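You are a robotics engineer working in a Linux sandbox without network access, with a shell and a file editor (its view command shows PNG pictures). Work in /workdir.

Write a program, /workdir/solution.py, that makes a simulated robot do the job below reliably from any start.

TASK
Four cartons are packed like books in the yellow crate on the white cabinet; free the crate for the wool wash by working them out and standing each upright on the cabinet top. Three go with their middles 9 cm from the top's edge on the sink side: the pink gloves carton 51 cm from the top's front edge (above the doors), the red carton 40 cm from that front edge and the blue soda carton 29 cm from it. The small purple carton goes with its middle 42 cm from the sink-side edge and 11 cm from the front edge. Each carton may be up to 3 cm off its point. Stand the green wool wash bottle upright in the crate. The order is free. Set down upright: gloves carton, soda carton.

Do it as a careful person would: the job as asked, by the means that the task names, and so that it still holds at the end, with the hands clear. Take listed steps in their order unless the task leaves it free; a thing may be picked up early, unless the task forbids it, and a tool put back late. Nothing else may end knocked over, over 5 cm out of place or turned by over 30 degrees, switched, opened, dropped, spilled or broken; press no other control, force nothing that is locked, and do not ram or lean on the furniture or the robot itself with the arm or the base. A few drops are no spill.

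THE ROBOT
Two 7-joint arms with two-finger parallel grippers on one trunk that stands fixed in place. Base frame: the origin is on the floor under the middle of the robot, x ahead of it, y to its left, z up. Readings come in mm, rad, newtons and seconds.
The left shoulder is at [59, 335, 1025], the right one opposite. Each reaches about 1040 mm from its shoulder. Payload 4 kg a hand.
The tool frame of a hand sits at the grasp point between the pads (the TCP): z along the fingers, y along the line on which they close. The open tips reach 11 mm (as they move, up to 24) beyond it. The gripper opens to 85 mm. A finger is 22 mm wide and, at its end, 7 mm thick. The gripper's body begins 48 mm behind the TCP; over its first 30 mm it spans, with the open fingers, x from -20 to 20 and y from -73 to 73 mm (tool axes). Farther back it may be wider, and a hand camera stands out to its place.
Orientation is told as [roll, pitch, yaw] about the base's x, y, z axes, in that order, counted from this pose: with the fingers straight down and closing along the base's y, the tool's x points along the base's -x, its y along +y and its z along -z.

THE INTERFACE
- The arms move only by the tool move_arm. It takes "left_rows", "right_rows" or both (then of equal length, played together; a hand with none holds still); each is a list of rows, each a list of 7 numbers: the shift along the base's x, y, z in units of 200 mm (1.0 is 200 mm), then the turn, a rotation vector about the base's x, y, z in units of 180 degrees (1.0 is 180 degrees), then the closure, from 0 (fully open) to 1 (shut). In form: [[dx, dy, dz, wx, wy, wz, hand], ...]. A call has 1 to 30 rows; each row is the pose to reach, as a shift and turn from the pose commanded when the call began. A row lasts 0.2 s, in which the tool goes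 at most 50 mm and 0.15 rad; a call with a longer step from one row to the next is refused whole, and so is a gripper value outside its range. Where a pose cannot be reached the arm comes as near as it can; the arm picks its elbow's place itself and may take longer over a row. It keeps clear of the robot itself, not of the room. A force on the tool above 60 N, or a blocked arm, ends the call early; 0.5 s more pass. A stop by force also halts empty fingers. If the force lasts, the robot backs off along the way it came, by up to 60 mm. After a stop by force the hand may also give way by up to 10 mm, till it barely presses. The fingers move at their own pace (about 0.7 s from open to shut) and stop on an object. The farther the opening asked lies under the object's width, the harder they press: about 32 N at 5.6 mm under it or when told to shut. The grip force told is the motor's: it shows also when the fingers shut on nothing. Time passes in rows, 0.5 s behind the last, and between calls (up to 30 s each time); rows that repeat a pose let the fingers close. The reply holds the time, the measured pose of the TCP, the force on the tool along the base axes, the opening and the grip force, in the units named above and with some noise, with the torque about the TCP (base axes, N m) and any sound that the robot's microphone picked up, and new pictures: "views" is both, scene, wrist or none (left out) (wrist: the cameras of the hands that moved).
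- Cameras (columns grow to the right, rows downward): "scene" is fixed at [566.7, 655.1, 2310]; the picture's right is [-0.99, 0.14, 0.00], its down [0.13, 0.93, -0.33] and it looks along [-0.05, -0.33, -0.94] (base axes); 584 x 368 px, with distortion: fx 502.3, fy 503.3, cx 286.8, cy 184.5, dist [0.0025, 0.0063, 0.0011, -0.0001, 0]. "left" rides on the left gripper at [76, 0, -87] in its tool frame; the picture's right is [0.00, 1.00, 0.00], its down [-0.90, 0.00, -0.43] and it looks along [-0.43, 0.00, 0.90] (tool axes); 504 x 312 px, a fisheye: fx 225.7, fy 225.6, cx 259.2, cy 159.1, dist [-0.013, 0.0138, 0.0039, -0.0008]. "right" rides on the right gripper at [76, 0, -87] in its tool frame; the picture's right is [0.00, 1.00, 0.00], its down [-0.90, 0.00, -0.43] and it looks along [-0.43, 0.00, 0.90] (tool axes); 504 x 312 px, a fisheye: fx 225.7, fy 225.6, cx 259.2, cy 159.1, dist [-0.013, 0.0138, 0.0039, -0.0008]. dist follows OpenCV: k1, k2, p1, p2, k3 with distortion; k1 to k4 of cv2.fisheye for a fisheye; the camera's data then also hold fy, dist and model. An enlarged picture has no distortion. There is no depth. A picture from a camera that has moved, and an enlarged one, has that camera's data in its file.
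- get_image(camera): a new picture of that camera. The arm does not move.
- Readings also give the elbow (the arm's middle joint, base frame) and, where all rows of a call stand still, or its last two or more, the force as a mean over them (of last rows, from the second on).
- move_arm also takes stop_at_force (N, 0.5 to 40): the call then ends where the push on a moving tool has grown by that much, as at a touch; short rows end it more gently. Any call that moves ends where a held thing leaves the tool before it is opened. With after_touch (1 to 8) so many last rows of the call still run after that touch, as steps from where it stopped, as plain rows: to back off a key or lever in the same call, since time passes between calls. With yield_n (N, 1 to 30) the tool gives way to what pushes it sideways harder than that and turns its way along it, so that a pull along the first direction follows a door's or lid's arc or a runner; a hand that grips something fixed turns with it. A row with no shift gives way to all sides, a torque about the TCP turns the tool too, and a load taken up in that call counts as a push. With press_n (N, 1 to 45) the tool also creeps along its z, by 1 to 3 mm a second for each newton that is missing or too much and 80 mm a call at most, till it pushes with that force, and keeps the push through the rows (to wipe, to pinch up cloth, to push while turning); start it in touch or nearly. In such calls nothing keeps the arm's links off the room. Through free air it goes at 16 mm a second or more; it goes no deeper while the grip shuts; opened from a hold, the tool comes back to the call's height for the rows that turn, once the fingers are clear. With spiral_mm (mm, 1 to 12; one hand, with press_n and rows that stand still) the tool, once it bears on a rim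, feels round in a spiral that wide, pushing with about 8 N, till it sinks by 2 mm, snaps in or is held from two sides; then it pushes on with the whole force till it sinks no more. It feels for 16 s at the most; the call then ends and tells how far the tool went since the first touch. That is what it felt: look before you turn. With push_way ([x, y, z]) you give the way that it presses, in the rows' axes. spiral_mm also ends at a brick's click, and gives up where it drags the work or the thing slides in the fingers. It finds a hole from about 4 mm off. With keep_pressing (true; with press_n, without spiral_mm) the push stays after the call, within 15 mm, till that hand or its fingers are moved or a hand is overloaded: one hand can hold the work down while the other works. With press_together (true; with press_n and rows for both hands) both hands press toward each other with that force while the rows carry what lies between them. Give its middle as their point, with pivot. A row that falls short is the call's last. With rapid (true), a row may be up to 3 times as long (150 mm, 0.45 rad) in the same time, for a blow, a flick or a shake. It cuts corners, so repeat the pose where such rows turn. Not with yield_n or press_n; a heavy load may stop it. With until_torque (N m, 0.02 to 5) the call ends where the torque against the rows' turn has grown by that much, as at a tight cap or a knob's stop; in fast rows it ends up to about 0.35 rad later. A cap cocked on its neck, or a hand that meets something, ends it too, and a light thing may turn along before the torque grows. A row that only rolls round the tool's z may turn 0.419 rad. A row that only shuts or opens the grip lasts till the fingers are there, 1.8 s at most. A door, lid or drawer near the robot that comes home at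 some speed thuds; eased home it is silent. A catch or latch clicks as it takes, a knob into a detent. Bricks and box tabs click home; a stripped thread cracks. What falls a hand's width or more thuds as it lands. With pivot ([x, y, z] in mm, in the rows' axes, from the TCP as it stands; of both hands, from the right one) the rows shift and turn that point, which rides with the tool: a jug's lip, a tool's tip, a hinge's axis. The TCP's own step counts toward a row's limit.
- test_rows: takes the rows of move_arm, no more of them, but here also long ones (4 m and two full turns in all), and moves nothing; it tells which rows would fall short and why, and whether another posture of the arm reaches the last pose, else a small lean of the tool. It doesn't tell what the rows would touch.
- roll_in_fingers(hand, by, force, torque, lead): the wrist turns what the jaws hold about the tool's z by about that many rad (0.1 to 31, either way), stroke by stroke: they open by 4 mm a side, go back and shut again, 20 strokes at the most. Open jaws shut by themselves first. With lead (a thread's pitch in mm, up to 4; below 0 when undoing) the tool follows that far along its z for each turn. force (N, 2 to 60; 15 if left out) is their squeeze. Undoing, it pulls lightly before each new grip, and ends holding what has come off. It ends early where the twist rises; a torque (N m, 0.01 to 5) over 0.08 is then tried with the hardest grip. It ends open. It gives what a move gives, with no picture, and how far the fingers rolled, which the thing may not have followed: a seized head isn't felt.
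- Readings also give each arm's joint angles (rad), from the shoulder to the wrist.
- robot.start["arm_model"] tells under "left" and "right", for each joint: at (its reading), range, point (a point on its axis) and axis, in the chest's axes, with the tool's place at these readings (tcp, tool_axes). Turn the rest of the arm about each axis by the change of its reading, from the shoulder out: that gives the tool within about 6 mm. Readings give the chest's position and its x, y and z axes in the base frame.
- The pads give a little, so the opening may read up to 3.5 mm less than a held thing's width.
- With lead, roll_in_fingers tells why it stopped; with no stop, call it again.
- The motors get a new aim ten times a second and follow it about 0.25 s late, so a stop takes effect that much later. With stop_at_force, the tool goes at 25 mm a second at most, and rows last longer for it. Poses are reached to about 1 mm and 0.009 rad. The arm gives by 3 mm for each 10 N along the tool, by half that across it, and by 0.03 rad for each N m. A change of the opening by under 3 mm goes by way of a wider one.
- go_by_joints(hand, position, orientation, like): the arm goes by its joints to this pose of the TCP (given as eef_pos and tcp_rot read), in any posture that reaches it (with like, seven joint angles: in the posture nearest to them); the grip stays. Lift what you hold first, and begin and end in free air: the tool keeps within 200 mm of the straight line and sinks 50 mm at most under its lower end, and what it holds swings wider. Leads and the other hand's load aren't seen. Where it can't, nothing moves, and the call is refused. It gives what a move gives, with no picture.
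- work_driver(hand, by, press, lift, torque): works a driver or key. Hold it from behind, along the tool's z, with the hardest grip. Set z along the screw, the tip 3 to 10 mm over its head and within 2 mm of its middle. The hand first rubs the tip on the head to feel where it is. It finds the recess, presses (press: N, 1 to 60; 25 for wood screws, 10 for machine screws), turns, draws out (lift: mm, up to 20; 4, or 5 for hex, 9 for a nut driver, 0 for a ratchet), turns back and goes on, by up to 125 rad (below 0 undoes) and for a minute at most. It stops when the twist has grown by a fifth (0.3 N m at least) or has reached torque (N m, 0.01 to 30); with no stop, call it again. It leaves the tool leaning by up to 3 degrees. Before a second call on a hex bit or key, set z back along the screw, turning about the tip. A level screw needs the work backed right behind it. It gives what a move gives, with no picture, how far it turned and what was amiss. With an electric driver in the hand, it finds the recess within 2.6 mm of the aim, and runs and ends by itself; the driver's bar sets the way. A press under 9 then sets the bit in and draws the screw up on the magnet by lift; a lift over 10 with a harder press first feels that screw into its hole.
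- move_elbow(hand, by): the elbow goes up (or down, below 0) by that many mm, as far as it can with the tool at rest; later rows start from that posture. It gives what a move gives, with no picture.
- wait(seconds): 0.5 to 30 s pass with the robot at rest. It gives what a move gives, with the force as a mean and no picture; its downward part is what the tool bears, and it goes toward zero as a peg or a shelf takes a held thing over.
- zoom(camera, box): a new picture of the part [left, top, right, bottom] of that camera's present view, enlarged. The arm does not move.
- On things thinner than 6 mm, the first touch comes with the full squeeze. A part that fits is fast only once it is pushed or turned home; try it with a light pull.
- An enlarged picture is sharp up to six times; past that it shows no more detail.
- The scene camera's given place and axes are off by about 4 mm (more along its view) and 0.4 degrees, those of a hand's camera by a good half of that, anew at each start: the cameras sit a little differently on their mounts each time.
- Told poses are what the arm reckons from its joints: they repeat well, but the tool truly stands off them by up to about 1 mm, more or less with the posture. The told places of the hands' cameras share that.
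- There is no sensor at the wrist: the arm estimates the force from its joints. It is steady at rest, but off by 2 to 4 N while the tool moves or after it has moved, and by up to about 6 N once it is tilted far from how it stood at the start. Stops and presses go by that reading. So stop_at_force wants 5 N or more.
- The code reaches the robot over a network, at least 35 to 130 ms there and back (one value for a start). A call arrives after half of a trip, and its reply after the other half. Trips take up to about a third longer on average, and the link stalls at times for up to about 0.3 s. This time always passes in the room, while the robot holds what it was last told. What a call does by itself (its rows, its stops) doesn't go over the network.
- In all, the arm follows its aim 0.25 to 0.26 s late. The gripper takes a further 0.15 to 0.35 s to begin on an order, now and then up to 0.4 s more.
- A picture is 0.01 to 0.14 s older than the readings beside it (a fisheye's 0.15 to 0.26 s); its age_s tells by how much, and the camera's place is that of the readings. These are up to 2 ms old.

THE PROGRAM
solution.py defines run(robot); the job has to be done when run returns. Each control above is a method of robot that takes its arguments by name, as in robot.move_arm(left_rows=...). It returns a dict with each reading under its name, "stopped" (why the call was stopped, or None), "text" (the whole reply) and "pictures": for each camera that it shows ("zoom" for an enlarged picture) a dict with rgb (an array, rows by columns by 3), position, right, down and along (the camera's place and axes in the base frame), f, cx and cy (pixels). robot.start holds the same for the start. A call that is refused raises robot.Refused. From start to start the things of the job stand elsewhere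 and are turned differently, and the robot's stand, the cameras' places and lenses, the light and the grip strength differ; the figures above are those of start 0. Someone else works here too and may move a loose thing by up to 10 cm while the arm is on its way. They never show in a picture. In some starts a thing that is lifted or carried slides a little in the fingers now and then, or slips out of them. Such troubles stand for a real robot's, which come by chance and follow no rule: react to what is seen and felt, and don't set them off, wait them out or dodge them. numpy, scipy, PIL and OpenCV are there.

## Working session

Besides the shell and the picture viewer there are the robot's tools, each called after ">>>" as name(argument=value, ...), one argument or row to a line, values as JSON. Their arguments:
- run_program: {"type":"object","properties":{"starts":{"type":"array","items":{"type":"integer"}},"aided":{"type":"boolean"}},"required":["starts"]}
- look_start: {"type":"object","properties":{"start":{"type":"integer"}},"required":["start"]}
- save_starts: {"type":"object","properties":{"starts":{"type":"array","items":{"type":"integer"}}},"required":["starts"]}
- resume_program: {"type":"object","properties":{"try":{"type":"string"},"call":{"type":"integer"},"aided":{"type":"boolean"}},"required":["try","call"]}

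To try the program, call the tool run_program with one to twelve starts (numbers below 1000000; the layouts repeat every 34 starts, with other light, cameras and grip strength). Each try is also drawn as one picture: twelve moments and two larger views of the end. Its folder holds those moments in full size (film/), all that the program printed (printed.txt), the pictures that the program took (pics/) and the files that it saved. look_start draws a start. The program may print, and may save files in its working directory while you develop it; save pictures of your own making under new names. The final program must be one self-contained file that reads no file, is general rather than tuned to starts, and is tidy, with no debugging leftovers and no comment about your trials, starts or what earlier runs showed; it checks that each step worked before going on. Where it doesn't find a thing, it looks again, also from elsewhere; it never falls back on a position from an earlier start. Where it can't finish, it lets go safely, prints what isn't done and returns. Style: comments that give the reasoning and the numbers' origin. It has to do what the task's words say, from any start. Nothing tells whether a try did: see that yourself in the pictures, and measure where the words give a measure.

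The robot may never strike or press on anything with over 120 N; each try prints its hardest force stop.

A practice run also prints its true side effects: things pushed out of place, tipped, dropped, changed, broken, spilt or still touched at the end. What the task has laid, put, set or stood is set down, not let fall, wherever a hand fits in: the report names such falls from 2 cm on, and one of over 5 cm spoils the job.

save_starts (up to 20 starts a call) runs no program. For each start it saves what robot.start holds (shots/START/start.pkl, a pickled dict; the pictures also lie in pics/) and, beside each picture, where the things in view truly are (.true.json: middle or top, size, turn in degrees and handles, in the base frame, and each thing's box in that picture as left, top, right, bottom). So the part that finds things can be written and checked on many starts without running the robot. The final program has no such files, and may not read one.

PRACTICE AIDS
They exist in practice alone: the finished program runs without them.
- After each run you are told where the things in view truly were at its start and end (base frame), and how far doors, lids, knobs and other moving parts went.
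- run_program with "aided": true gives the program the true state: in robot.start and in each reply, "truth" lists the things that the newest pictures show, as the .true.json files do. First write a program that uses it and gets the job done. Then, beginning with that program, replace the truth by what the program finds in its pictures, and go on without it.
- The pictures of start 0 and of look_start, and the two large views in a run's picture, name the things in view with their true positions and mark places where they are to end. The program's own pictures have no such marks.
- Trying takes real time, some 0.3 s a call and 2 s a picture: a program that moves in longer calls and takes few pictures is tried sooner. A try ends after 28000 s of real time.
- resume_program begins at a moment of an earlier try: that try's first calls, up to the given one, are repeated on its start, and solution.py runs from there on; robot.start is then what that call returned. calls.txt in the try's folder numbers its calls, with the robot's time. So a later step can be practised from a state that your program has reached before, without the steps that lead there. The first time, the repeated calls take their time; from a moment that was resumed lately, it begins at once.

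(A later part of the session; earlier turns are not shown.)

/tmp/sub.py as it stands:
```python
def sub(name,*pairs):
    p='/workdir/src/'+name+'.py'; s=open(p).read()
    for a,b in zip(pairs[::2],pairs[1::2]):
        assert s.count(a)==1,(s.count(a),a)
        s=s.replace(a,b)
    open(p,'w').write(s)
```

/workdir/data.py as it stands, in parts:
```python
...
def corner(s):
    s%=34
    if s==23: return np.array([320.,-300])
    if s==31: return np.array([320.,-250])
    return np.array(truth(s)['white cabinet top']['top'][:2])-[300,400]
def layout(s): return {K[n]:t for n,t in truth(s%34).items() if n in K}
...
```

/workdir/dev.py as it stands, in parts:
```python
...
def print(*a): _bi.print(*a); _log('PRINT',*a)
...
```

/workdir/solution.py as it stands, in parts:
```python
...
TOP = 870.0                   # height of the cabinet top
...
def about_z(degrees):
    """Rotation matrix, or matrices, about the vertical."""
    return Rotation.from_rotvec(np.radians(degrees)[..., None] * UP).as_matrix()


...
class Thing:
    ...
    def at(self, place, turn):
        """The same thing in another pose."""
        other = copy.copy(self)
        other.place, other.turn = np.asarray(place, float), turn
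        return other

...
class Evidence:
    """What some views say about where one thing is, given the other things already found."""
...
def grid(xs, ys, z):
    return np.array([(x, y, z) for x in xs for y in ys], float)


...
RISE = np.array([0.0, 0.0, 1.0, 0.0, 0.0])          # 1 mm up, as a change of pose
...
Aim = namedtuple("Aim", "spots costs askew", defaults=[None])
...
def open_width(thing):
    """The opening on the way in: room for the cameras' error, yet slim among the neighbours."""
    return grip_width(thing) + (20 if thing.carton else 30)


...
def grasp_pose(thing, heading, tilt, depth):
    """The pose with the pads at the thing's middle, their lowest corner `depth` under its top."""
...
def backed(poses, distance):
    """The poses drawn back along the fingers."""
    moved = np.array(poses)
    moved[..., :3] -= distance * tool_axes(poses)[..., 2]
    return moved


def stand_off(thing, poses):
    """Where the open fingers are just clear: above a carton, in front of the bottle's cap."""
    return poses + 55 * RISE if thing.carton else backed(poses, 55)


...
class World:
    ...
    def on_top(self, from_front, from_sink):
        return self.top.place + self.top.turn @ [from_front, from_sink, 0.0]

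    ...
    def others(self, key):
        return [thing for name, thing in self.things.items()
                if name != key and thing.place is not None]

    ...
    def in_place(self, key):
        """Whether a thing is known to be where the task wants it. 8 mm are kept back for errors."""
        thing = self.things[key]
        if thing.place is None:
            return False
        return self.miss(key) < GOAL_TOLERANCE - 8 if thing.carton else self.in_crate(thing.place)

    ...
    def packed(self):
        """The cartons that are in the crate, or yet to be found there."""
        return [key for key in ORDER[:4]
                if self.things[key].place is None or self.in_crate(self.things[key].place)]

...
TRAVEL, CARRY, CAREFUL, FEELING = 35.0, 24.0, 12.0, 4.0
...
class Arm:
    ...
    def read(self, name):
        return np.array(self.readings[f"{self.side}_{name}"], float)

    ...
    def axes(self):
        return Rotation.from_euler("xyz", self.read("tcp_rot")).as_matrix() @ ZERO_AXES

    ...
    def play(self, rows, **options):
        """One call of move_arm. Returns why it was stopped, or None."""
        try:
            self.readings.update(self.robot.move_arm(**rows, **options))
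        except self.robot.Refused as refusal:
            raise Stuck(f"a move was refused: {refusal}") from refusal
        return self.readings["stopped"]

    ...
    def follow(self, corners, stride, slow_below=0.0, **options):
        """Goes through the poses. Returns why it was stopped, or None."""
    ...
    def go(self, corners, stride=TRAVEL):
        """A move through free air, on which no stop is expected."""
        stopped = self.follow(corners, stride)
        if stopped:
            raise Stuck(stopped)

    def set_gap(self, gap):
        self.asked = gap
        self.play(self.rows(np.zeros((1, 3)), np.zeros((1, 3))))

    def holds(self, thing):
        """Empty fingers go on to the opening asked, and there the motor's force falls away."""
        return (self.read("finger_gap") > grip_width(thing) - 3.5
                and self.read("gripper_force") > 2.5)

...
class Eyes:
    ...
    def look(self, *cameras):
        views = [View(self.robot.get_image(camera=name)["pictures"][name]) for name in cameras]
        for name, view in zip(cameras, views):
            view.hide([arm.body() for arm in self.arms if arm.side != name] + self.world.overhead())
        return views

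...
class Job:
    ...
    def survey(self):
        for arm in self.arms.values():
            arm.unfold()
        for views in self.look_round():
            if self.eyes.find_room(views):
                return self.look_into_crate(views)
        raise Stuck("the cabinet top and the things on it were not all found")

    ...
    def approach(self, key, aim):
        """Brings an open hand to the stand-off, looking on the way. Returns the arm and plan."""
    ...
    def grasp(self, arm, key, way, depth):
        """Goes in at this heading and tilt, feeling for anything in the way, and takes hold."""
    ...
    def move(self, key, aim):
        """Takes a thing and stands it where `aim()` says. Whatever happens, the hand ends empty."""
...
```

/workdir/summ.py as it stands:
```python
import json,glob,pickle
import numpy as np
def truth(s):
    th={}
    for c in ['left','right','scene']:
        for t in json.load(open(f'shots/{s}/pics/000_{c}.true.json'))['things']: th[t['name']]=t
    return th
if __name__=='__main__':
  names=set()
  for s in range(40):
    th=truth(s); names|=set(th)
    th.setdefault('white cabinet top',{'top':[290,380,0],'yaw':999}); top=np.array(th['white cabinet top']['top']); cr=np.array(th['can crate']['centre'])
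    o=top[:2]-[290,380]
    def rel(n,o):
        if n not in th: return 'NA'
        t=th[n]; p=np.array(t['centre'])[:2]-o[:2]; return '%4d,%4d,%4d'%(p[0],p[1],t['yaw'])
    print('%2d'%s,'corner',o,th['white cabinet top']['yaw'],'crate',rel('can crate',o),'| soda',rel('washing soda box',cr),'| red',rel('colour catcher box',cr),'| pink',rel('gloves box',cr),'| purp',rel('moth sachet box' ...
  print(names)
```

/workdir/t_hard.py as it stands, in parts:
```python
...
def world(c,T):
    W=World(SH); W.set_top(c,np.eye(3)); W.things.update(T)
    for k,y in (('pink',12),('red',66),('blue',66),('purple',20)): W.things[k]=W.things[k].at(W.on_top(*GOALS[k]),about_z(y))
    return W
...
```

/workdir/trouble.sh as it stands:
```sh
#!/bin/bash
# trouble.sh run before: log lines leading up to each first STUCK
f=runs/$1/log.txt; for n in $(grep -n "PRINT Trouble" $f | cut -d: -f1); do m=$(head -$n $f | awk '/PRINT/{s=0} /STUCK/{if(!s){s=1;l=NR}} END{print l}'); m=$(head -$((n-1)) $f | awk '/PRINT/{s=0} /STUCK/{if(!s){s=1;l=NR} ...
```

>>> run_program(
  starts=[245,59,93,142,148,159,190,2,9,247,70,251],
  aided=true,
)

```text
start 245: the program ran to its end; ended at 273 s after 170 calls; force stops 0; side effects: none; picture: runs/024_start245/film.png
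truly, at the start (base frame, mm): gloves box middle [457.0, -41.0, 964.0], turned 0.0 degrees; white cabinet top top [670.0, 200.0, 870.0], turned -90.0 degrees; colour catcher box middle [457.0, 3.0, 949.0], turned 0.0 degrees; washing soda box middle [457.0, 55.0, 959.0], turned 0.0 degrees; moth sachet box middle [457.0, -85.0, 944.0], turned 0.0 degrees; wool wash bottle middle [946.0, 109.0, 993.0], turned -141.0 degrees; can crate middle [457.0, -30.0, 915.0], turned -90.0 degrees; ammonia bottle cap middle [649.0, 105.0, 1179.0], turned -49.0 degrees; ammonia bottle middle [649.0, 105.0, 1028.0], turned -49.0 degrees; bleach jug cap middle [724.0, 204.0, 1227.0], turned -35.0 degrees; bleach jug middle [725.0, 203.0, 1053.0], turned -35.0 degrees
truly, at the end (base frame, mm): gloves box middle [870.0, -108.0, 960.0], turned 15.0 degrees; colour catcher box middle [771.0, -119.0, 945.0], turned 68.0 degrees; washing soda box middle [661.0, -114.0, 955.0], turned 61.0 degrees; moth sachet box middle [481.0, 217.0, 940.0], turned 53.0 degrees; wool wash bottle middle [460.0, -28.0, 997.0], turned 176.0 degrees; wool wash bottle cap middle [455.0, -28.0, 1132.0], turned 176.0 degrees
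truly, parts that move: hot tap turns from 0 (shut) to 120 (open) degrees: 0 at the start, 0 to 0 on the way, 0 at the end; gas cock turns from 90 (shut) to 0 (open) degrees: -0 at the start, -0 to -0 on the way, -0 at the end; washer wall switch turns from -7 (shut) to 7 (open) degrees: 7 at the start, 7 to 7 on the way, 7 at the end; cold tap turns from 0 (shut) to 120 (open) degrees: 0 at the start, 0 to 0 on the way, 0 at the end
Trouble: the pink gloves carton slipped out of the fingers.
Trouble: the purple carton has slid in the fingers.
Done: the cartons stand at their points and the wool wash in the crate.

start 59: the program ran to its end; ended at 240 s after 149 calls; force stops 0; side effects: none; picture: runs/024_start59/film.png
truly, at the start (base frame, mm): gloves box middle [440.0, -32.0, 964.0], turned 0.0 degrees; white cabinet top top [620.0, 150.0, 870.0], turned -90.0 degrees; colour catcher box middle [440.0, 12.0, 949.0], turned 0.0 degrees; washing soda box middle [440.0, 64.0, 959.0], turned 0.0 degrees; moth sachet box middle [440.0, -76.0, 944.0], turned 0.0 degrees; wool wash bottle middle [772.0, -32.0, 993.0], turned 145.0 degrees; ammonia bottle cap middle [632.0, 114.0, 1179.0], turned -49.0 degrees; can crate middle [440.0, -21.0, 915.0], turned -90.0 degrees; ammonia bottle middle [632.0, 114.0, 1028.0], turned -49.0 degrees; bleach jug cap middle [707.0, 213.0, 1227.0], turned -35.0 degrees; bleach jug middle [708.0, 212.0, 1053.0], turned -35.0 degrees
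truly, at the end (base frame, mm): gloves box middle [827.0, -161.0, 960.0], turned 13.0 degrees; white cabinet top top [620.0, 150.0, 870.0], turned -90.0 degrees; colour catcher box middle [727.0, -162.0, 945.0], turned 65.0 degrees; washing soda box middle [611.0, -162.0, 955.0], turned 68.0 degrees; moth sachet box middle [429.0, 169.0, 940.0], turned 14.0 degrees; wool wash bottle middle [441.0, -19.0, 997.0], turned 164.0 degrees; can crate top [440.0, -21.0, 874.0], turned -90.0 degrees; ammonia bottle cap middle [632.0, 114.0, 1179.0], turned -49.0 degrees; bleach jug cap middle [707.0, 213.0, 1227.0], turned -35.0 degrees; wool wash bottle cap middle [436.0, -18.0, 1132.0], turned 164.0 degrees
truly, parts that move: hot tap turns from 0 (shut) to 120 (open) degrees: 0 at the start, 0 to 0 on the way, 0 at the end; gas cock turns from 90 (shut) to 0 (open) degrees: -0 at the start, -0 to -0 on the way, -0 at the end; washer wall switch turns from -7 (shut) to 7 (open) degrees: 7 at the start, 7 to 7 on the way, 7 at the end; cold tap turns from 0 (shut) to 120 (open) degrees: 0 at the start, 0 to 0 on the way, 0 at the end
Done: the cartons stand at their points and the wool wash in the crate.

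start 93: the program ran to its end; ended at 242 s after 149 calls; force stops 0; side effects: none; picture: runs/024_start93/film.png
truly, at the start (base frame, mm): gloves box middle [440.0, -32.0, 964.0], turned 0.0 degrees; white cabinet top top [620.0, 150.0, 870.0], turned -90.0 degrees; colour catcher box middle [440.0, 12.0, 949.0], turned 0.0 degrees; washing soda box middle [440.0, 64.0, 959.0], turned 0.0 degrees; moth sachet box middle [440.0, -76.0, 944.0], turned 0.0 degrees; wool wash bottle middle [771.0, -33.0, 993.0], turned 145.0 degrees; ammonia bottle cap middle [632.0, 114.0, 1179.0], turned -49.0 degrees; ammonia bottle middle [632.0, 114.0, 1028.0], turned -49.0 degrees; can crate middle [440.0, -21.0, 915.0], turned -90.0 degrees; bleach jug middle [708.0, 212.0, 1053.0], turned -35.0 degrees; bleach jug cap middle [707.0, 213.0, 1227.0], turned -35.0 degrees; wool wash bottle cap middle [768.0, -30.0, 1128.0], turned 145.0 degrees
truly, at the end (base frame, mm): gloves box middle [827.0, -156.0, 960.0], turned 13.0 degrees; white cabinet top top [620.0, 150.0, 870.0], turned -90.0 degrees; colour catcher box middle [722.0, -157.0, 945.0], turned 65.0 degrees; washing soda box middle [606.0, -156.0, 955.0], turned 68.0 degrees; moth sachet box middle [424.0, 172.0, 940.0], turned 14.0 degrees; wool wash bottle middle [440.0, -21.0, 997.0], turned 163.0 degrees; ammonia bottle cap middle [632.0, 114.0, 1179.0], turned -49.0 degrees; bleach jug cap middle [707.0, 213.0, 1227.0], turned -35.0 degrees; wool wash bottle cap middle [436.0, -20.0, 1132.0], turned 163.0 degrees
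truly, parts that move: hot tap turns from 0 (shut) to 120 (open) degrees: 0 at the start, 0 to 0 on the way, 0 at the end; gas cock turns from 90 (shut) to 0 (open) degrees: -0 at the start, -0 to -0 on the way, -0 at the end; washer wall switch turns from -7 (shut) to 7 (open) degrees: 7 at the start, 7 to 7 on the way, 7 at the end; cold tap turns from 0 (shut) to 120 (open) degrees: 0 at the start, 0 to 0 on the way, 0 at the end
Done: the cartons stand at their points and the wool wash in the crate.

start 142: the program ran to its end; ended at 267 s after 164 calls; force stops 0; side effects: none; picture: runs/024_start142/film.png
truly, at the start (base frame, mm): gloves box middle [409.0, -91.0, 964.0], turned 0.0 degrees; white cabinet top top [620.0, 150.0, 870.0], turned -90.0 degrees; colour catcher box middle [409.0, -47.0, 949.0], turned 0.0 degrees; washing soda box middle [450.0, 15.0, 959.0], turned 0.0 degrees; moth sachet box middle [409.0, -135.0, 944.0], turned 0.0 degrees; wool wash bottle middle [773.0, -79.0, 993.0], turned 2.0 degrees; ammonia bottle cap middle [601.0, 55.0, 1179.0], turned -49.0 degrees; ammonia bottle middle [601.0, 55.0, 1028.0], turned -49.0 degrees; bleach jug middle [677.0, 153.0, 1053.0], turned -35.0 degrees; bleach jug cap middle [676.0, 154.0, 1227.0], turned -35.0 degrees; can crate middle [410.0, -80.0, 915.0], turned -90.0 degrees; wool wash bottle cap middle [778.0, -79.0, 1128.0], turned 2.0 degrees
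truly, at the end (base frame, mm): gloves box middle [826.0, -158.0, 960.0], turned 13.0 degrees; colour catcher box middle [725.0, -158.0, 945.0], turned 65.0 degrees; washing soda box middle [607.0, -159.0, 955.0], turned 68.0 degrees; moth sachet box middle [425.0, 170.0, 940.0], turned 54.0 degrees; wool wash bottle middle [407.0, -75.0, 997.0], turned -2.0 degrees; can crate top [410.0, -80.0, 874.0], turned -90.0 degrees; bleach jug cap middle [676.0, 154.0, 1227.0], turned -35.0 degrees; wool wash bottle cap middle [412.0, -75.0, 1132.0], turned -2.0 degrees; ammonia bottle cap middle [601.0, 55.0, 1179.0], turned -49.0 degrees
truly, parts that move: gas cock turns from 90 (shut) to 0 (open) degrees: -0 at the start, -0 to -0 on the way, -0 at the end; hot tap turns from 0 (shut) to 120 (open) degrees: 0 at the start, 0 to 0 on the way, 0 at the end; washer wall switch turns from -7 (shut) to 7 (open) degrees: 7 at the start, 7 to 7 on the way, 7 at the end; cold tap turns from 0 (shut) to 120 (open) degrees: 0 at the start, 0 to 0 on the way, 0 at the end
Done: the cartons stand at their points and the wool wash in the crate.

start 148: the program ran to its end; ended at 352 s after 216 calls; force stops 0; side effects: none; picture: runs/024_start148/film.png
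truly, at the start (base frame, mm): gloves box middle [414.0, -91.0, 964.0], turned 0.0 degrees; white cabinet top top [620.0, 150.0, 870.0], turned -90.0 degrees; colour catcher box middle [414.0, -47.0, 949.0], turned 0.0 degrees; washing soda box middle [389.0, 14.0, 959.0], turned 0.0 degrees; moth sachet box middle [414.0, -135.0, 944.0], turned 0.0 degrees; wool wash bottle middle [708.0, -18.0, 993.0], turned -35.0 degrees; ammonia bottle cap middle [606.0, 55.0, 1179.0], turned -49.0 degrees; can crate middle [414.0, -80.0, 915.0], turned -90.0 degrees; ammonia bottle middle [606.0, 55.0, 1028.0], turned -49.0 degrees; bleach jug cap middle [681.0, 154.0, 1227.0], turned -35.0 degrees; bleach jug middle [682.0, 153.0, 1053.0], turned -35.0 degrees; wool wash bottle cap middle [712.0, -20.0, 1128.0], turned -35.0 degrees
truly, at the end (base frame, mm): gloves box middle [824.0, -156.0, 960.0], turned 13.0 degrees; colour catcher box middle [714.0, -164.0, 945.0], turned 65.0 degrees; washing soda box middle [604.0, -159.0, 955.0], turned 68.0 degrees; moth sachet box middle [424.0, 172.0, 940.0], turned 54.0 degrees; wool wash bottle middle [411.0, -69.0, 997.0], turned -70.0 degrees; wool wash bottle cap middle [413.0, -73.0, 1132.0], turned -70.0 degrees; bleach jug cap middle [681.0, 154.0, 1227.0], turned -35.0 degrees; ammonia bottle cap middle [606.0, 55.0, 1179.0], turned -49.0 degrees
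truly, parts that move: hot tap turns from 0 (shut) to 120 (open) degrees: 0 at the start, 0 to 0 on the way, 0 at the end; gas cock turns from 90 (shut) to 0 (open) degrees: -0 at the start, -0 to -0 on the way, -0 at the end; washer wall switch turns from -7 (shut) to 7 (open) degrees: 7 at the start, 7 to 7 on the way, 7 at the end; cold tap turns from 0 (shut) to 120 (open) degrees: 0 at the start, 0 to 0 on the way, 0 at the end
Trouble: the pink gloves carton seems to have tipped over.
Trouble: the pink gloves carton seems to have tipped over.
Done: the cartons stand at their points and the wool wash in the crate.

start 159: the program ran to its end; ended at 291 s after 169 calls; force stops 0; side effects: none; picture: runs/024_start159/film.png
truly, at the start (base frame, mm): gloves box middle [396.0, -141.0, 964.0], turned 0.0 degrees; colour catcher box middle [396.0, -97.0, 949.0], turned 0.0 degrees; washing soda box middle [375.0, -31.0, 959.0], turned 0.0 degrees; moth sachet box middle [396.0, -185.0, 944.0], turned 0.0 degrees; wool wash bottle middle [871.0, -8.0, 993.0], turned -110.0 degrees; ammonia bottle cap middle [588.0, 5.0, 1179.0], turned -49.0 degrees; ammonia bottle middle [588.0, 5.0, 1028.0], turned -49.0 degrees; bleach jug middle [664.0, 103.0, 1053.0], turned -35.0 degrees; bleach jug cap middle [663.0, 104.0, 1227.0], turned -35.0 degrees; can crate middle [396.0, -130.0, 915.0], turned -90.0 degrees; wool wash bottle cap middle [870.0, -12.0, 1128.0], turned -110.0 degrees
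truly, at the end (base frame, mm): gloves box middle [829.0, -207.0, 960.0], turned 9.0 degrees; colour catcher box middle [721.0, -212.0, 945.0], turned 71.0 degrees; washing soda box middle [612.0, -207.0, 955.0], turned 62.0 degrees; moth sachet box middle [431.0, 124.0, 940.0], turned 51.0 degrees; wool wash bottle middle [397.0, -109.0, 997.0], turned -53.0 degrees; can crate top [396.0, -125.0, 874.0], turned -90.0 degrees; bleach jug cap middle [663.0, 104.0, 1227.0], turned -35.0 degrees; wool wash bottle cap middle [400.0, -112.0, 1132.0], turned -53.0 degrees; ammonia bottle cap middle [588.0, 5.0, 1179.0], turned -49.0 degrees
truly, parts that move: hot tap turns from 0 (shut) to 120 (open) degrees: 0 at the start, 0 to 0 on the way, 0 at the end; gas cock turns from 90 (shut) to 0 (open) degrees: -0 at the start, -0 to -0 on the way, -0 at the end; washer wall switch turns from -7 (shut) to 7 (open) degrees: 7 at the start, 7 to 7 on the way, 7 at the end; cold tap turns from 0 (shut) to 120 (open) degrees: 0 at the start, 0 to 0 on the way, 0 at the end
Trouble: the pink gloves carton slipped out of the fingers.
Done: the cartons stand at their points and the wool wash in the crate.

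start 190: the program ran to its end; ended at 239 s after 148 calls; force stops 0; side effects: none; picture: runs/024_start190/film.png
truly, at the start (base frame, mm): gloves box middle [490.0, -114.0, 964.0], turned 0.0 degrees; white cabinet top top [670.0, 100.0, 870.0], turned -90.0 degrees; colour catcher box middle [490.0, -70.0, 949.0], turned 0.0 degrees; washing soda box middle [514.0, -10.0, 959.0], turned 0.0 degrees; moth sachet box middle [490.0, -158.0, 944.0], turned 0.0 degrees; wool wash bottle middle [849.0, -90.0, 993.0], turned 1.0 degrees; ammonia bottle cap middle [682.0, 32.0, 1179.0], turned -49.0 degrees; can crate middle [490.0, -103.0, 915.0], turned -90.0 degrees; ammonia bottle middle [682.0, 32.0, 1028.0], turned -49.0 degrees; bleach jug cap middle [757.0, 131.0, 1227.0], turned -35.0 degrees; bleach jug middle [758.0, 130.0, 1053.0], turned -35.0 degrees
truly, at the end (base frame, mm): gloves box middle [879.0, -208.0, 960.0], turned 9.0 degrees; white cabinet top top [670.0, 100.0, 870.0], turned -90.0 degrees; colour catcher box middle [768.0, -206.0, 945.0], turned 70.0 degrees; washing soda box middle [658.0, -208.0, 955.0], turned 72.0 degrees; moth sachet box middle [480.0, 122.0, 940.0], turned 48.0 degrees; wool wash bottle middle [488.0, -99.0, 997.0], turned 14.0 degrees; can crate top [490.0, -99.0, 874.0], turned -90.0 degrees
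truly, parts that move: hot tap turns from 0 (shut) to 120 (open) degrees: 0 at the start, 0 to 0 on the way, 0 at the end; gas cock turns from 90 (shut) to 0 (open) degrees: -0 at the start, -0 to -0 on the way, -0 at the end; washer wall switch turns from -7 (shut) to 7 (open) degrees: 7 at the start, 7 to 7 on the way, 7 at the end; cold tap turns from 0 (shut) to 120 (open) degrees: 0 at the start, 0 to 0 on the way, 0 at the end
Done: the cartons stand at their points and the wool wash in the crate.

start 2: the program ran to its end; ended at 294 s after 173 calls; force stops 0; side effects: none; picture: runs/024_start2/film.png
truly, at the start (base frame, mm): gloves box middle [440.0, -12.0, 964.0], turned 0.0 degrees; white cabinet top top [620.0, 150.0, 870.0], turned -90.0 degrees; colour catcher box middle [440.0, 32.0, 949.0], turned 0.0 degrees; washing soda box middle [440.0, 84.0, 959.0], turned 0.0 degrees; moth sachet box middle [440.0, -56.0, 944.0], turned 0.0 degrees; wool wash bottle middle [797.0, 51.0, 993.0], turned 75.0 degrees; can crate middle [440.0, -1.0, 915.0], turned -90.0 degrees; ammonia bottle cap middle [632.0, 134.0, 1179.0], turned -49.0 degrees; ammonia bottle middle [632.0, 134.0, 1028.0], turned -49.0 degrees; bleach jug cap middle [707.0, 233.0, 1227.0], turned -35.0 degrees; bleach jug middle [708.0, 232.0, 1053.0], turned -35.0 degrees; wool wash bottle cap middle [798.0, 56.0, 1128.0], turned 75.0 degrees
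truly, at the end (base frame, mm): gloves box middle [828.0, -156.0, 960.0], turned 13.0 degrees; white cabinet top top [620.0, 150.0, 870.0], turned -90.0 degrees; colour catcher box middle [724.0, -156.0, 945.0], turned 65.0 degrees; washing soda box middle [607.0, -156.0, 955.0], turned 68.0 degrees; moth sachet box middle [428.0, 178.0, 940.0], turned -4.0 degrees; wool wash bottle middle [446.0, 0.0, 997.0], turned 92.0 degrees; ammonia bottle cap middle [632.0, 134.0, 1179.0], turned -49.0 degrees; bleach jug cap middle [707.0, 233.0, 1227.0], turned -35.0 degrees; wool wash bottle cap middle [446.0, 4.0, 1132.0], turned 92.0 degrees
truly, parts that move: hot tap turns from 0 (shut) to 120 (open) degrees: 0 at the start, 0 to 0 on the way, 0 at the end; gas cock turns from 90 (shut) to 0 (open) degrees: -0 at the start, -0 to -0 on the way, -0 at the end; washer wall switch turns from -7 (shut) to 7 (open) degrees: 7 at the start, 7 to 7 on the way, 7 at the end; cold tap turns from 0 (shut) to 120 (open) degrees: 0 at the start, 0 to 0 on the way, 0 at the end
Trouble: the pink gloves carton slipped out of the fingers.
Done: the cartons stand at their points and the wool wash in the crate.

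start 9: the program ran to its end; ended at 396 s after 241 calls; force stops 0; side effects: none; picture: runs/024_start9/film.png
truly, at the start (base frame, mm): gloves box middle [440.0, -36.0, 964.0], turned 0.0 degrees; white cabinet top top [620.0, 150.0, 870.0], turned -90.0 degrees; colour catcher box middle [440.0, 8.0, 949.0], turned 0.0 degrees; washing soda box middle [440.0, 60.0, 959.0], turned 0.0 degrees; moth sachet box middle [440.0, -80.0, 944.0], turned 0.0 degrees; wool wash bottle middle [754.0, -38.0, 993.0], turned 5.0 degrees; ammonia bottle cap middle [632.0, 110.0, 1179.0], turned -49.0 degrees; ammonia bottle middle [632.0, 110.0, 1028.0], turned -49.0 degrees; can crate middle [440.0, -25.0, 915.0], turned -90.0 degrees; bleach jug middle [708.0, 208.0, 1053.0], turned -35.0 degrees; bleach jug cap middle [707.0, 209.0, 1227.0], turned -35.0 degrees; wool wash bottle cap middle [759.0, -38.0, 1128.0], turned 5.0 degrees
truly, at the end (base frame, mm): gloves box middle [827.0, -155.0, 960.0], turned 13.0 degrees; white cabinet top top [620.0, 150.0, 870.0], turned -90.0 degrees; colour catcher box middle [725.0, -155.0, 945.0], turned 65.0 degrees; washing soda box middle [609.0, -156.0, 955.0], turned 69.0 degrees; moth sachet box middle [429.0, 175.0, 940.0], turned 25.0 degrees; wool wash bottle middle [437.0, -21.0, 997.0], turned 12.0 degrees; bleach jug cap middle [707.0, 209.0, 1227.0], turned -35.0 degrees; ammonia bottle cap middle [632.0, 110.0, 1179.0], turned -49.0 degrees; wool wash bottle cap middle [441.0, -20.0, 1132.0], turned 12.0 degrees
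truly, parts that move: gas cock turns from 90 (shut) to 0 (open) degrees: -0 at the start, -0 to -0 on the way, -0 at the end; washer wall switch turns from -7 (shut) to 7 (open) degrees: 7 at the start, 7 to 7 on the way, 7 at the end; hot tap turns from 0 (shut) to 120 (open) degrees: 0 at the start, 0 to 0 on the way, 0 at the end; cold tap turns from 0 (shut) to 120 (open) degrees: 0 at the start, 0 to 0 on the way, 0 at the end
Trouble: the pink gloves carton has slid in the fingers.
Trouble: the red carton slipped out of the fingers.
Trouble: the red carton slipped out of the fingers.
Done: the cartons stand at their points and the wool wash in the crate.

start 247: the program ran to its end; ended at 320 s after 205 calls; force stops 0; side effects: none; picture: runs/024_start247/film.png
truly, at the start (base frame, mm): gloves box middle [440.0, -36.0, 964.0], turned 0.0 degrees; white cabinet top top [620.0, 150.0, 870.0], turned -90.0 degrees; colour catcher box middle [440.0, 8.0, 949.0], turned 0.0 degrees; washing soda box middle [440.0, 60.0, 959.0], turned 0.0 degrees; moth sachet box middle [440.0, -80.0, 944.0], turned 0.0 degrees; wool wash bottle middle [754.0, -38.0, 993.0], turned 5.0 degrees; ammonia bottle cap middle [632.0, 110.0, 1179.0], turned -49.0 degrees; ammonia bottle middle [632.0, 110.0, 1028.0], turned -49.0 degrees; bleach jug cap middle [707.0, 209.0, 1227.0], turned -35.0 degrees; can crate middle [440.0, -25.0, 915.0], turned -90.0 degrees; bleach jug middle [708.0, 208.0, 1053.0], turned -35.0 degrees; wool wash bottle cap middle [759.0, -38.0, 1128.0], turned 5.0 degrees
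truly, at the end (base frame, mm): gloves box middle [825.0, -158.0, 960.0], turned 13.0 degrees; white cabinet top top [620.0, 150.0, 870.0], turned -90.0 degrees; colour catcher box middle [718.0, -166.0, 945.0], turned 65.0 degrees; washing soda box middle [608.0, -159.0, 955.0], turned 68.0 degrees; moth sachet box middle [428.0, 173.0, 940.0], turned -14.0 degrees; wool wash bottle middle [434.0, -20.0, 997.0], turned 18.0 degrees; bleach jug cap middle [707.0, 209.0, 1227.0], turned -35.0 degrees; ammonia bottle cap middle [632.0, 110.0, 1179.0], turned -49.0 degrees; wool wash bottle cap middle [439.0, -19.0, 1132.0], turned 18.0 degrees
truly, parts that move: hot tap turns from 0 (shut) to 120 (open) degrees: 0 at the start, 0 to 0 on the way, 0 at the end; gas cock turns from 90 (shut) to 0 (open) degrees: -0 at the start, -0 to -0 on the way, -0 at the end; washer wall switch turns from -7 (shut) to 7 (open) degrees: 7 at the start, 7 to 7 on the way, 7 at the end; cold tap turns from 0 (shut) to 120 (open) degrees: 0 at the start, 0 to 0 on the way, 0 at the end
Trouble: the blue soda carton has slid in the fingers.
Trouble: the blue soda carton has slid in the fingers.
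Done: the cartons stand at their points and the wool wash in the crate.

start 70: the program ran to its end; ended at 279 s after 170 calls; force stops 0; side effects: none; picture: runs/024_start70/film.png
truly, at the start (base frame, mm): gloves box middle [440.0, -12.0, 964.0], turned 0.0 degrees; white cabinet top top [620.0, 150.0, 870.0], turned -90.0 degrees; colour catcher box middle [440.0, 32.0, 949.0], turned 0.0 degrees; washing soda box middle [440.0, 84.0, 959.0], turned 0.0 degrees; moth sachet box middle [440.0, -56.0, 944.0], turned 0.0 degrees; wool wash bottle middle [797.0, 51.0, 993.0], turned 75.0 degrees; ammonia bottle cap middle [632.0, 134.0, 1179.0], turned -49.0 degrees; ammonia bottle middle [632.0, 134.0, 1028.0], turned -49.0 degrees; can crate middle [440.0, -1.0, 915.0], turned -90.0 degrees; bleach jug middle [708.0, 232.0, 1053.0], turned -35.0 degrees; bleach jug cap middle [707.0, 233.0, 1227.0], turned -35.0 degrees; wool wash bottle cap middle [798.0, 56.0, 1128.0], turned 75.0 degrees
truly, at the end (base frame, mm): gloves box middle [825.0, -156.0, 960.0], turned 14.0 degrees; white cabinet top top [620.0, 150.0, 870.0], turned -90.0 degrees; colour catcher box middle [723.0, -155.0, 945.0], turned 65.0 degrees; washing soda box middle [607.0, -158.0, 955.0], turned 68.0 degrees; moth sachet box middle [427.0, 180.0, 940.0], turned -4.0 degrees; wool wash bottle middle [439.0, -8.0, 997.0], turned 90.0 degrees; ammonia bottle cap middle [632.0, 134.0, 1179.0], turned -49.0 degrees; bleach jug cap middle [707.0, 233.0, 1227.0], turned -35.0 degrees; wool wash bottle cap middle [439.0, -3.0, 1132.0], turned 90.0 degrees
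truly, parts that move: hot tap turns from 0 (shut) to 120 (open) degrees: 0 at the start, 0 to 0 on the way, 0 at the end; gas cock turns from 90 (shut) to 0 (open) degrees: -0 at the start, -0 to -0 on the way, -0 at the end; washer wall switch turns from -7 (shut) to 7 (open) degrees: 7 at the start, 7 to 7 on the way, 7 at the end; cold tap turns from 0 (shut) to 120 (open) degrees: 0 at the start, 0 to 0 on the way, 0 at the end
Trouble: the pink gloves carton has slid in the fingers.
Done: the cartons stand at their points and the wool wash in the crate.

start 251: the program ran to its end; ended at 226 s after 143 calls; force stops 0; side effects: none; picture: runs/024_start251/film.png
truly, at the start (base frame, mm): gloves box middle [440.0, -33.0, 964.0], turned 0.0 degrees; white cabinet top top [620.0, 150.0, 870.0], turned -90.0 degrees; colour catcher box middle [440.0, 11.0, 949.0], turned 0.0 degrees; washing soda box middle [445.0, 71.0, 959.0], turned 0.0 degrees; moth sachet box middle [440.0, -77.0, 944.0], turned 0.0 degrees; wool wash bottle middle [681.0, -19.0, 993.0], turned -175.0 degrees; can crate middle [440.0, -22.0, 915.0], turned -90.0 degrees; ammonia bottle cap middle [632.0, 113.0, 1179.0], turned -49.0 degrees; wool wash bottle cap middle [676.0, -19.0, 1128.0], turned -175.0 degrees; ammonia bottle middle [632.0, 113.0, 1028.0], turned -49.0 degrees; bleach jug cap middle [707.0, 212.0, 1227.0], turned -35.0 degrees; bleach jug middle [708.0, 211.0, 1053.0], turned -35.0 degrees
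truly, at the end (base frame, mm): gloves box middle [828.0, -153.0, 960.0], turned 13.0 degrees; white cabinet top top [620.0, 150.0, 870.0], turned -90.0 degrees; colour catcher box middle [727.0, -153.0, 945.0], turned 65.0 degrees; washing soda box middle [608.0, -155.0, 955.0], turned 69.0 degrees; moth sachet box middle [428.0, 176.0, 940.0], turned 34.0 degrees; wool wash bottle middle [446.0, -28.0, 997.0], turned -166.0 degrees; can crate top [440.0, -22.0, 874.0], turned -90.0 degrees; bleach jug cap middle [707.0, 212.0, 1227.0], turned -35.0 degrees; ammonia bottle cap middle [632.0, 113.0, 1179.0], turned -49.0 degrees
truly, parts that move: hot tap turns from 0 (shut) to 120 (open) degrees: 0 at the start, 0 to 0 on the way, 0 at the end; gas cock turns from 90 (shut) to 0 (open) degrees: -0 at the start, -0 to -0 on the way, -0 at the end; washer wall switch turns from -7 (shut) to 7 (open) degrees: 7 at the start, 7 to 7 on the way, 7 at the end; cold tap turns from 0 (shut) to 120 (open) degrees: 0 at the start, 0 to 0 on the way, 0 at the end
Done: the cartons stand at their points and the wool wash in the crate.
```

```bash
cd /workdir; python3 t_land.py '024*'; grep -B7 FALLEN runs/024_start148/log.txt | sed 's/ q \[[^]]*\]//; s/  */ /g' | cut -c1-150; for s in 247 9; do echo "== $s"; ./trouble.sh 024_start$s 3 3 | head -30; done; ls runs/024_start148/pics | head -30 | tr '\n' ' '
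```

```text
024_start148 pink lift in row 5 (ri tilt 39 up 39 moved [-0. -0. 39.] grip 10 | lands [8. 2.] z 964.0 tilt 0 yaw -2
024_start148 pink lift in row 5 (ri tilt 35 up 40 moved [-0. -0. 41.] grip 10 | lands [12.  3.] z 964.0 tilt 0 yaw 3
024_start159 pink pink in row 30 (r tilt 39 up 35 moved [287.  69.  -5.] grip 12 | lands [-3. -2.] z 960.0 tilt 0 yaw -1
024_start2 pink lift in row 5 (ri tilt 39 up 40 moved [-0. -0. 40.] grip 8 | lands [ 4. -4.] z 964.0 tilt 0 yaw 0
024_start245 pink pink in row 12 (r tilt 45 up 36 moved [112.  70.   1.] grip 15 | lands [-5. -5.] z 960.0 tilt 0 yaw 0
024_start9 red red in row 10 (r tilt 20 up 36 moved [-3. 30. -0.] grip 4 | lands [11. -7.] z 945.0 tilt 0 yaw -1
024_start9 red lift in row 5 (ri tilt 30 up 39 moved [-0. -0. 39.] grip 14 | lands [6. 0.] z 945.0 tilt 0 yaw -2
 54.0 #28 pink/grasp r 1 [ 408 -89 1050] -1/40 F [ 0 -3 2] g 39.6 9.8 
 57.5 #30 pink/lift r 5 [ 408 -89 1089] 0/40 F [ 1 -3 -1] g 35.3 0.2 (right hand): the held thing left the tool; the comma 
 57.5 STUCK in lift the pink gloves carton slipped out of the fingers
 58.5 #31 pink/let_go r 1 [ 408 -89 1089] 0/40 F [ 0 -2 -1] g 45.2 0.0 
 60.2 #32 pink/let_go r 6 [ 409 -89 1144] -1/40 F [-1 -1 -1] g 45.2 0.0 
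 62.1 #34 pink/let_go r 6 [ 356 -88 1225] 0/40 F [1 0 0] g 45.2 0.1 
 62.1 locate pink err [-0.7 2.4 0. ] y0 lean 0/0 sup 1.00 den 0.00 miss 414
 62.1 FALLEN pink err [-0.7 2.4 0. ] y0 lean 0/0
--
104.6 #61 pink/grasp r 1 [ 412 -87 1051] -2/35 F [ 0 -2 1] g 39.6 10.2 
108.9 #63 pink/lift r 5 [ 411 -87 1092] -2/35 F [-1 -2 -2] g 35.3 0.0 (right hand): the held thing left the tool; the comma 
108.9 STUCK in lift the pink gloves carton slipped out of the fingers
110.1 #64 pink/let_go r 1 [ 411 -87 1092] -2/35 F [ 0 -2 -2] g 45.2 0.1 
111.8 #65 pink/let_go r 6 [ 412 -87 1147] -2/35 F [ 0 -2 -1] g 45.2 0.0 
113.7 #67 pink/let_go r 6 [ 365 -85 1232] -2/35 F [1 0 0] g 45.2 0.2 
113.7 locate pink err [-0.3 2.9 0. ] y0 lean 0/0 sup 1.00 den 0.00 miss 407
113.7 FALLEN pink err [-0.3 2.9 0. ] y0 lean 0/0
== 247
 98.1 #59 blue/grasp r 1 [ 440 76 1027] 0/20 F [ 0 -1 0] g 55.1 26.7 
101.5 #61 blue/lift r 5 [ 440 77 1065] 0/20 F [-2 0 -1] g 54.7 26.4 
101.5 slide 39.3 blue err [-1.4 1.5 -0.7] y-1 lean 2/0
101.5 STUCK in lift the blue soda carton has slid in the fingers
103.3 #63 blue/let_go r 1 [ 440 77 1067] 0/20 F [-1 0 0] g 60.5 0.1 
105.1 #64 blue/let_go r 6 [ 440 77 1120] 0/20 F [-1 2 -3] g 60.5 0.1 
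107.0 #66 blue/let_go r 6 [ 413 76 1215] 0/20 F [-1 1 -3] g 60.5 0.1 
--
133.6 #86 blue/grasp r 1 [ 440 76 1030] 1/30 F [ 0 0 -1] g 54.7 33.5 
137.3 #88 blue/lift r 5 [ 440 76 1067] 1/30 F [ -2 0 -11] g 54.7 27.4 
137.3 slide 33.1 blue err [ 1.7 0.4 -0.9] y0 lean 0/0
137.3 STUCK in lift the blue soda carton has slid in the fingers
139.3 #90 blue/let_go r 1 [ 440 76 1068] 1/30 F [-1 0 -1] g 60.8 0.1 
141.1 #91 blue/let_go r 6 [ 439 76 1124] 1/30 F [-1 -2 -1] g 60.8 0.0 
142.8 #93 blue/let_go r 5 [ 400 76 1211] 1/30 F [-1 0 -1] g 60.8 0.0 
--
== 9
 86.2 #49 pink/grasp r 1 [ 436 -35 1050] 0/40 F [-1 -2 0] g 39.3 14.7 
 90.4 #51 pink/lift r 5 [ 437 -36 1091] 0/40 F [-1 -1 -3] g 39.3 15.0 
 90.4 slide 24.5 pink err [-6.3 0.6 -0.5] y0 lean 1/4
 90.4 STUCK in lift the pink gloves carton has slid in the fingers
 92.8 #53 pink/put_anywhere/set_down r 8 [ 437 -36 1076] -1/40 F [ 0 -1 -1] g 39.3 14.8 (right hand): the force on the tool changed by as muc 
 94.0 #54 pink/let_go r 1 [ 436 -36 1077] 0/40 F [ 0 -1 0] g 44.9 0.1 
 95.9 #55 pink/let_go r 6 [ 437 -36 1132] 0/40 F [ 0 -1 -3] g 44.9 0.1 
--
231.7 #136 red/let_go r 6 [ 739 -100 1100] 30/21 F [-1 0 -2] g 54.5 0.0 
233.1 #138 red/let_go r 3 [ 727 -108 1139] 29/20 F [ 0 -1 -1] g 54.5 0.1 
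233.1 locate red err [-0.1 0.3 0. ] y0 lean 0/0 sup 0.95 den 0.00 miss 71
233.1 STUCK in move the red carton slipped out of the fingers
233.1 PRINT Trouble: the red carton slipped out of the fingers.
236.6 #140 red/approach/choose/make_ready r 10 [ 500 -40 1299] 25/45 F [ 0 0 -1] g 54.5 0.0 
238.7 #141 red/approach/choose/make_ready r 0 [ 500 -40 1300] 25/45 F [-1 0 -1] g 54.5 0.0 
--
248.8 #149 red/grasp r 12 [ 742 -91 1007] 28/30 F [ 0 -1 1] g 60.4 0.1 
251.0 #150 red/grasp r 1 [ 743 -91 1007] 28/30 F [0 0 1] g 39.3 14.5 
254.5 #152 red/lift r 5 [ 742 -91 1046] 28/30 F [ 0 0 -1] g 35.3 0.1 (right hand): the held thing left the tool; the comma 
254.5 STUCK in lift the red carton slipped out of the fingers
255.7 #153 red/let_go r 1 [ 742 -91 1046] 28/30 F [ 0 0 -1] g 54.1 0.0 
257.6 #154 red/let_go r 6 [ 742 -91 1102] 28/30 F [-1 0 -1] g 54.1 0.0 
259.6 #156 red/let_go r 6 [ 707 -110 1191] 28/30 F [-2 0 -1] g 54.1 0.1 
--
000_left.json 000_left.png 000_right.json 000_right.png 000_scene.json 000_scene.png 010_left.json 010_left.png 011_right.json 011_right.png 015_left.json 015_left.png 016_right.json 016_right.png 017_scene.json 017_scene.png 023_right.json 023_right.png 029_right.json 029_right.png 030_left.json 030_left.png 031_scene.json 031_scene.png 033_right.json 033_right.png 037_right.json 037_right.png 042_right.json 042_right.png 
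```

```bash
cd /workdir && python3 - <<'E'
exec(open('/tmp/sub.py').read())
sub('f_eyes','''        thing = self.things[key]
        evidence = Evidence(thing, views, self.world.others(key))
        spots, fits''','''        if key in self.world.packed():     # too little of a carton shows there to tell
            return False
        thing = self.things[key]
        evidence = Evidence(thing, views, self.world.others(key))
        spots, fits''')
E
cat > exp/drop3.py <<'E'

def _exp(robot):
    job=Job(robot); job.survey(); W=job.world
    key='bottle'; rng=np.random.default_rng(int(W.things['crate'].place[0]*100))
    aim=lambda: Aim(W.on_top(370,130)[None]+grid((-20,0,20),(-20,0,20),0),np.zeros(9),None)
    conds=[28,40,56]; first=rng.integers(3); out=[]
    job.move(key,aim); home=job.things[key].place.copy()
    arm,plan=job.approach(key,aim()); way0=plan.grasp[3:]
    try:
      for n in range(15):
        h=conds[(first+n)%3]; stride=12
        arm.asked=open_width(job.things[key])
        arm.go([stand_off(job.things[key],grasp_pose(job.things[key],*way0,plan.depth))],CARRY)
        arm.go([grasp_pose(job.things[key],*way0,plan.depth)],CAREFUL); arm.set_gap(40)
        pose=arm.pose; a=np.radians(rng.uniform(-45,45)); way=arm.axes[:,1]*rng.choice([-1,1]); way=about_z(np.degrees(a))@way; end=np.append(home[:2]+pose[:2]-job.things[key].place[:2],[pose[2]+h,*way0])
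        if arm.follow([pose+h*RISE,end-np.append(way*stride*3,[0,0])],CAREFUL) or not arm.holds(job.things[key]): out.append('nat')
        else:
          rows=arm.rows(np.arange(1,8)[:,None]*stride*way,np.zeros((7,3))); k=2
          R=rows[arm.side+'_rows']
          for r in R[k:k+2]: r[6]=1-52/85
          arm.play(rows)
        g=arm.read('finger_gap'); arm.set_gap(72)
        arm.go([backed(arm.pose,55)],CAREFUL); robot.wait(seconds=1.0); job.eyes.look(arm.side,'scene')
        t=_T[key]; p=np.array(t['centre'][:2])+5*about_z(t['yaw'])[:2,0]; out.append('%d%s:%s'%(h,'c' if g>43 else '','X' if t['tilt']>20 else 'ok%d'%np.linalg.norm(p-home[:2])))
        if t['tilt']>20: break
        job.things[key]=job.things[key].at([*p,TOP],about_z(t['yaw']))
    finally: _bi.print(' '.join(out))
_run=_exp
E
cat src/*.py dev.py exp/drop3.py > solution.py; python3 - <<'E'
import data,numpy as np
for s in range(34):
    L=data.layout(s); c=data.corner(s); print(s,np.round(np.array(L['bottle']['centre'][:2])-c),np.round(np.array(L['ammonia']['centre'][:2])-c),c,end=' | ')
E
```

```text
0 [543. 186.] [312. 384.] [ 320. -250.] | 1 [491. 217.] [312. 370.] [ 320. -250.] | 2 [477. 301.] [312. 384.] [ 320. -250.] | 3 [503. 192.] [312. 332.] [ 320. -250.] | 4 [553. 178.] [312. 341.] [ 320. -250.] | 5 [388. 231.] [312. 376.] [ 370. -250.] | 6 [453. 171.] [281. 305.] [ 320. -250.] | 7 [576. 309.] [279. 305.] [ 370. -200.] | 8 [461. 221.] [312. 358.] [ 370. -300.] | 9 [434. 212.] [312. 360.] [ 320. -250.] | 10 [529. 293.] [312. 349.] [ 420. -200.] | 11 [577. 362.] [312. 362.] [ 370. -300.] | 12 [388. 232.] [286. 305.] [ 320. -250.] | 13 [361. 231.] [312. 363.] [ 320. -250.] | 14 [565. 305.] [294. 305.] [ 320. -150.] | 15 [563. 318.] [290. 305.] [ 370. -300.] | 16 [540. 345.] [274. 305.] [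 370. -250.] | 17 [497. 267.] [312. 354.] [ 320. -300.] | 18 [469. 204.] [312. 373.] [ 370. -300.] | 19 [538. 290.] [312. 389.] [ 320. -200.] | 20 [479. 210.] [312. 332.] [ 370. -300.] | 21 [576. 287.] [312. 355.] [ 320. -300.] | 22 [526. 265.] [280. 305.] [ 370. -200.] | 23 [551. 292.] [268. 305.] [ 320. -300.] | 24 [482. 194.] [312. 343.] [ 320. -250.] | 25 [451. 217.] [312. 364.] [ 320. -250.] | 26 [496. 265.] [312. 343.] [ 370. -250.] | 27 [534. 184.] [312. 349.] [ 320. -250.] | 28 [376. 217.] [312. 391.] [ 320. -250.] | 29 [527. 252.] [312. 342.] [ 320. -250.] | 30 [512. 188.] [312. 391.] [ 320. -250.] | 31 [539. 234.] [264. 305.] [ 320. -250.] | 32 [563. 412.] [312. 329.] [320.  50.] | 33 [576. 352.] [312. 344.] [ 320. -350.] | 
```

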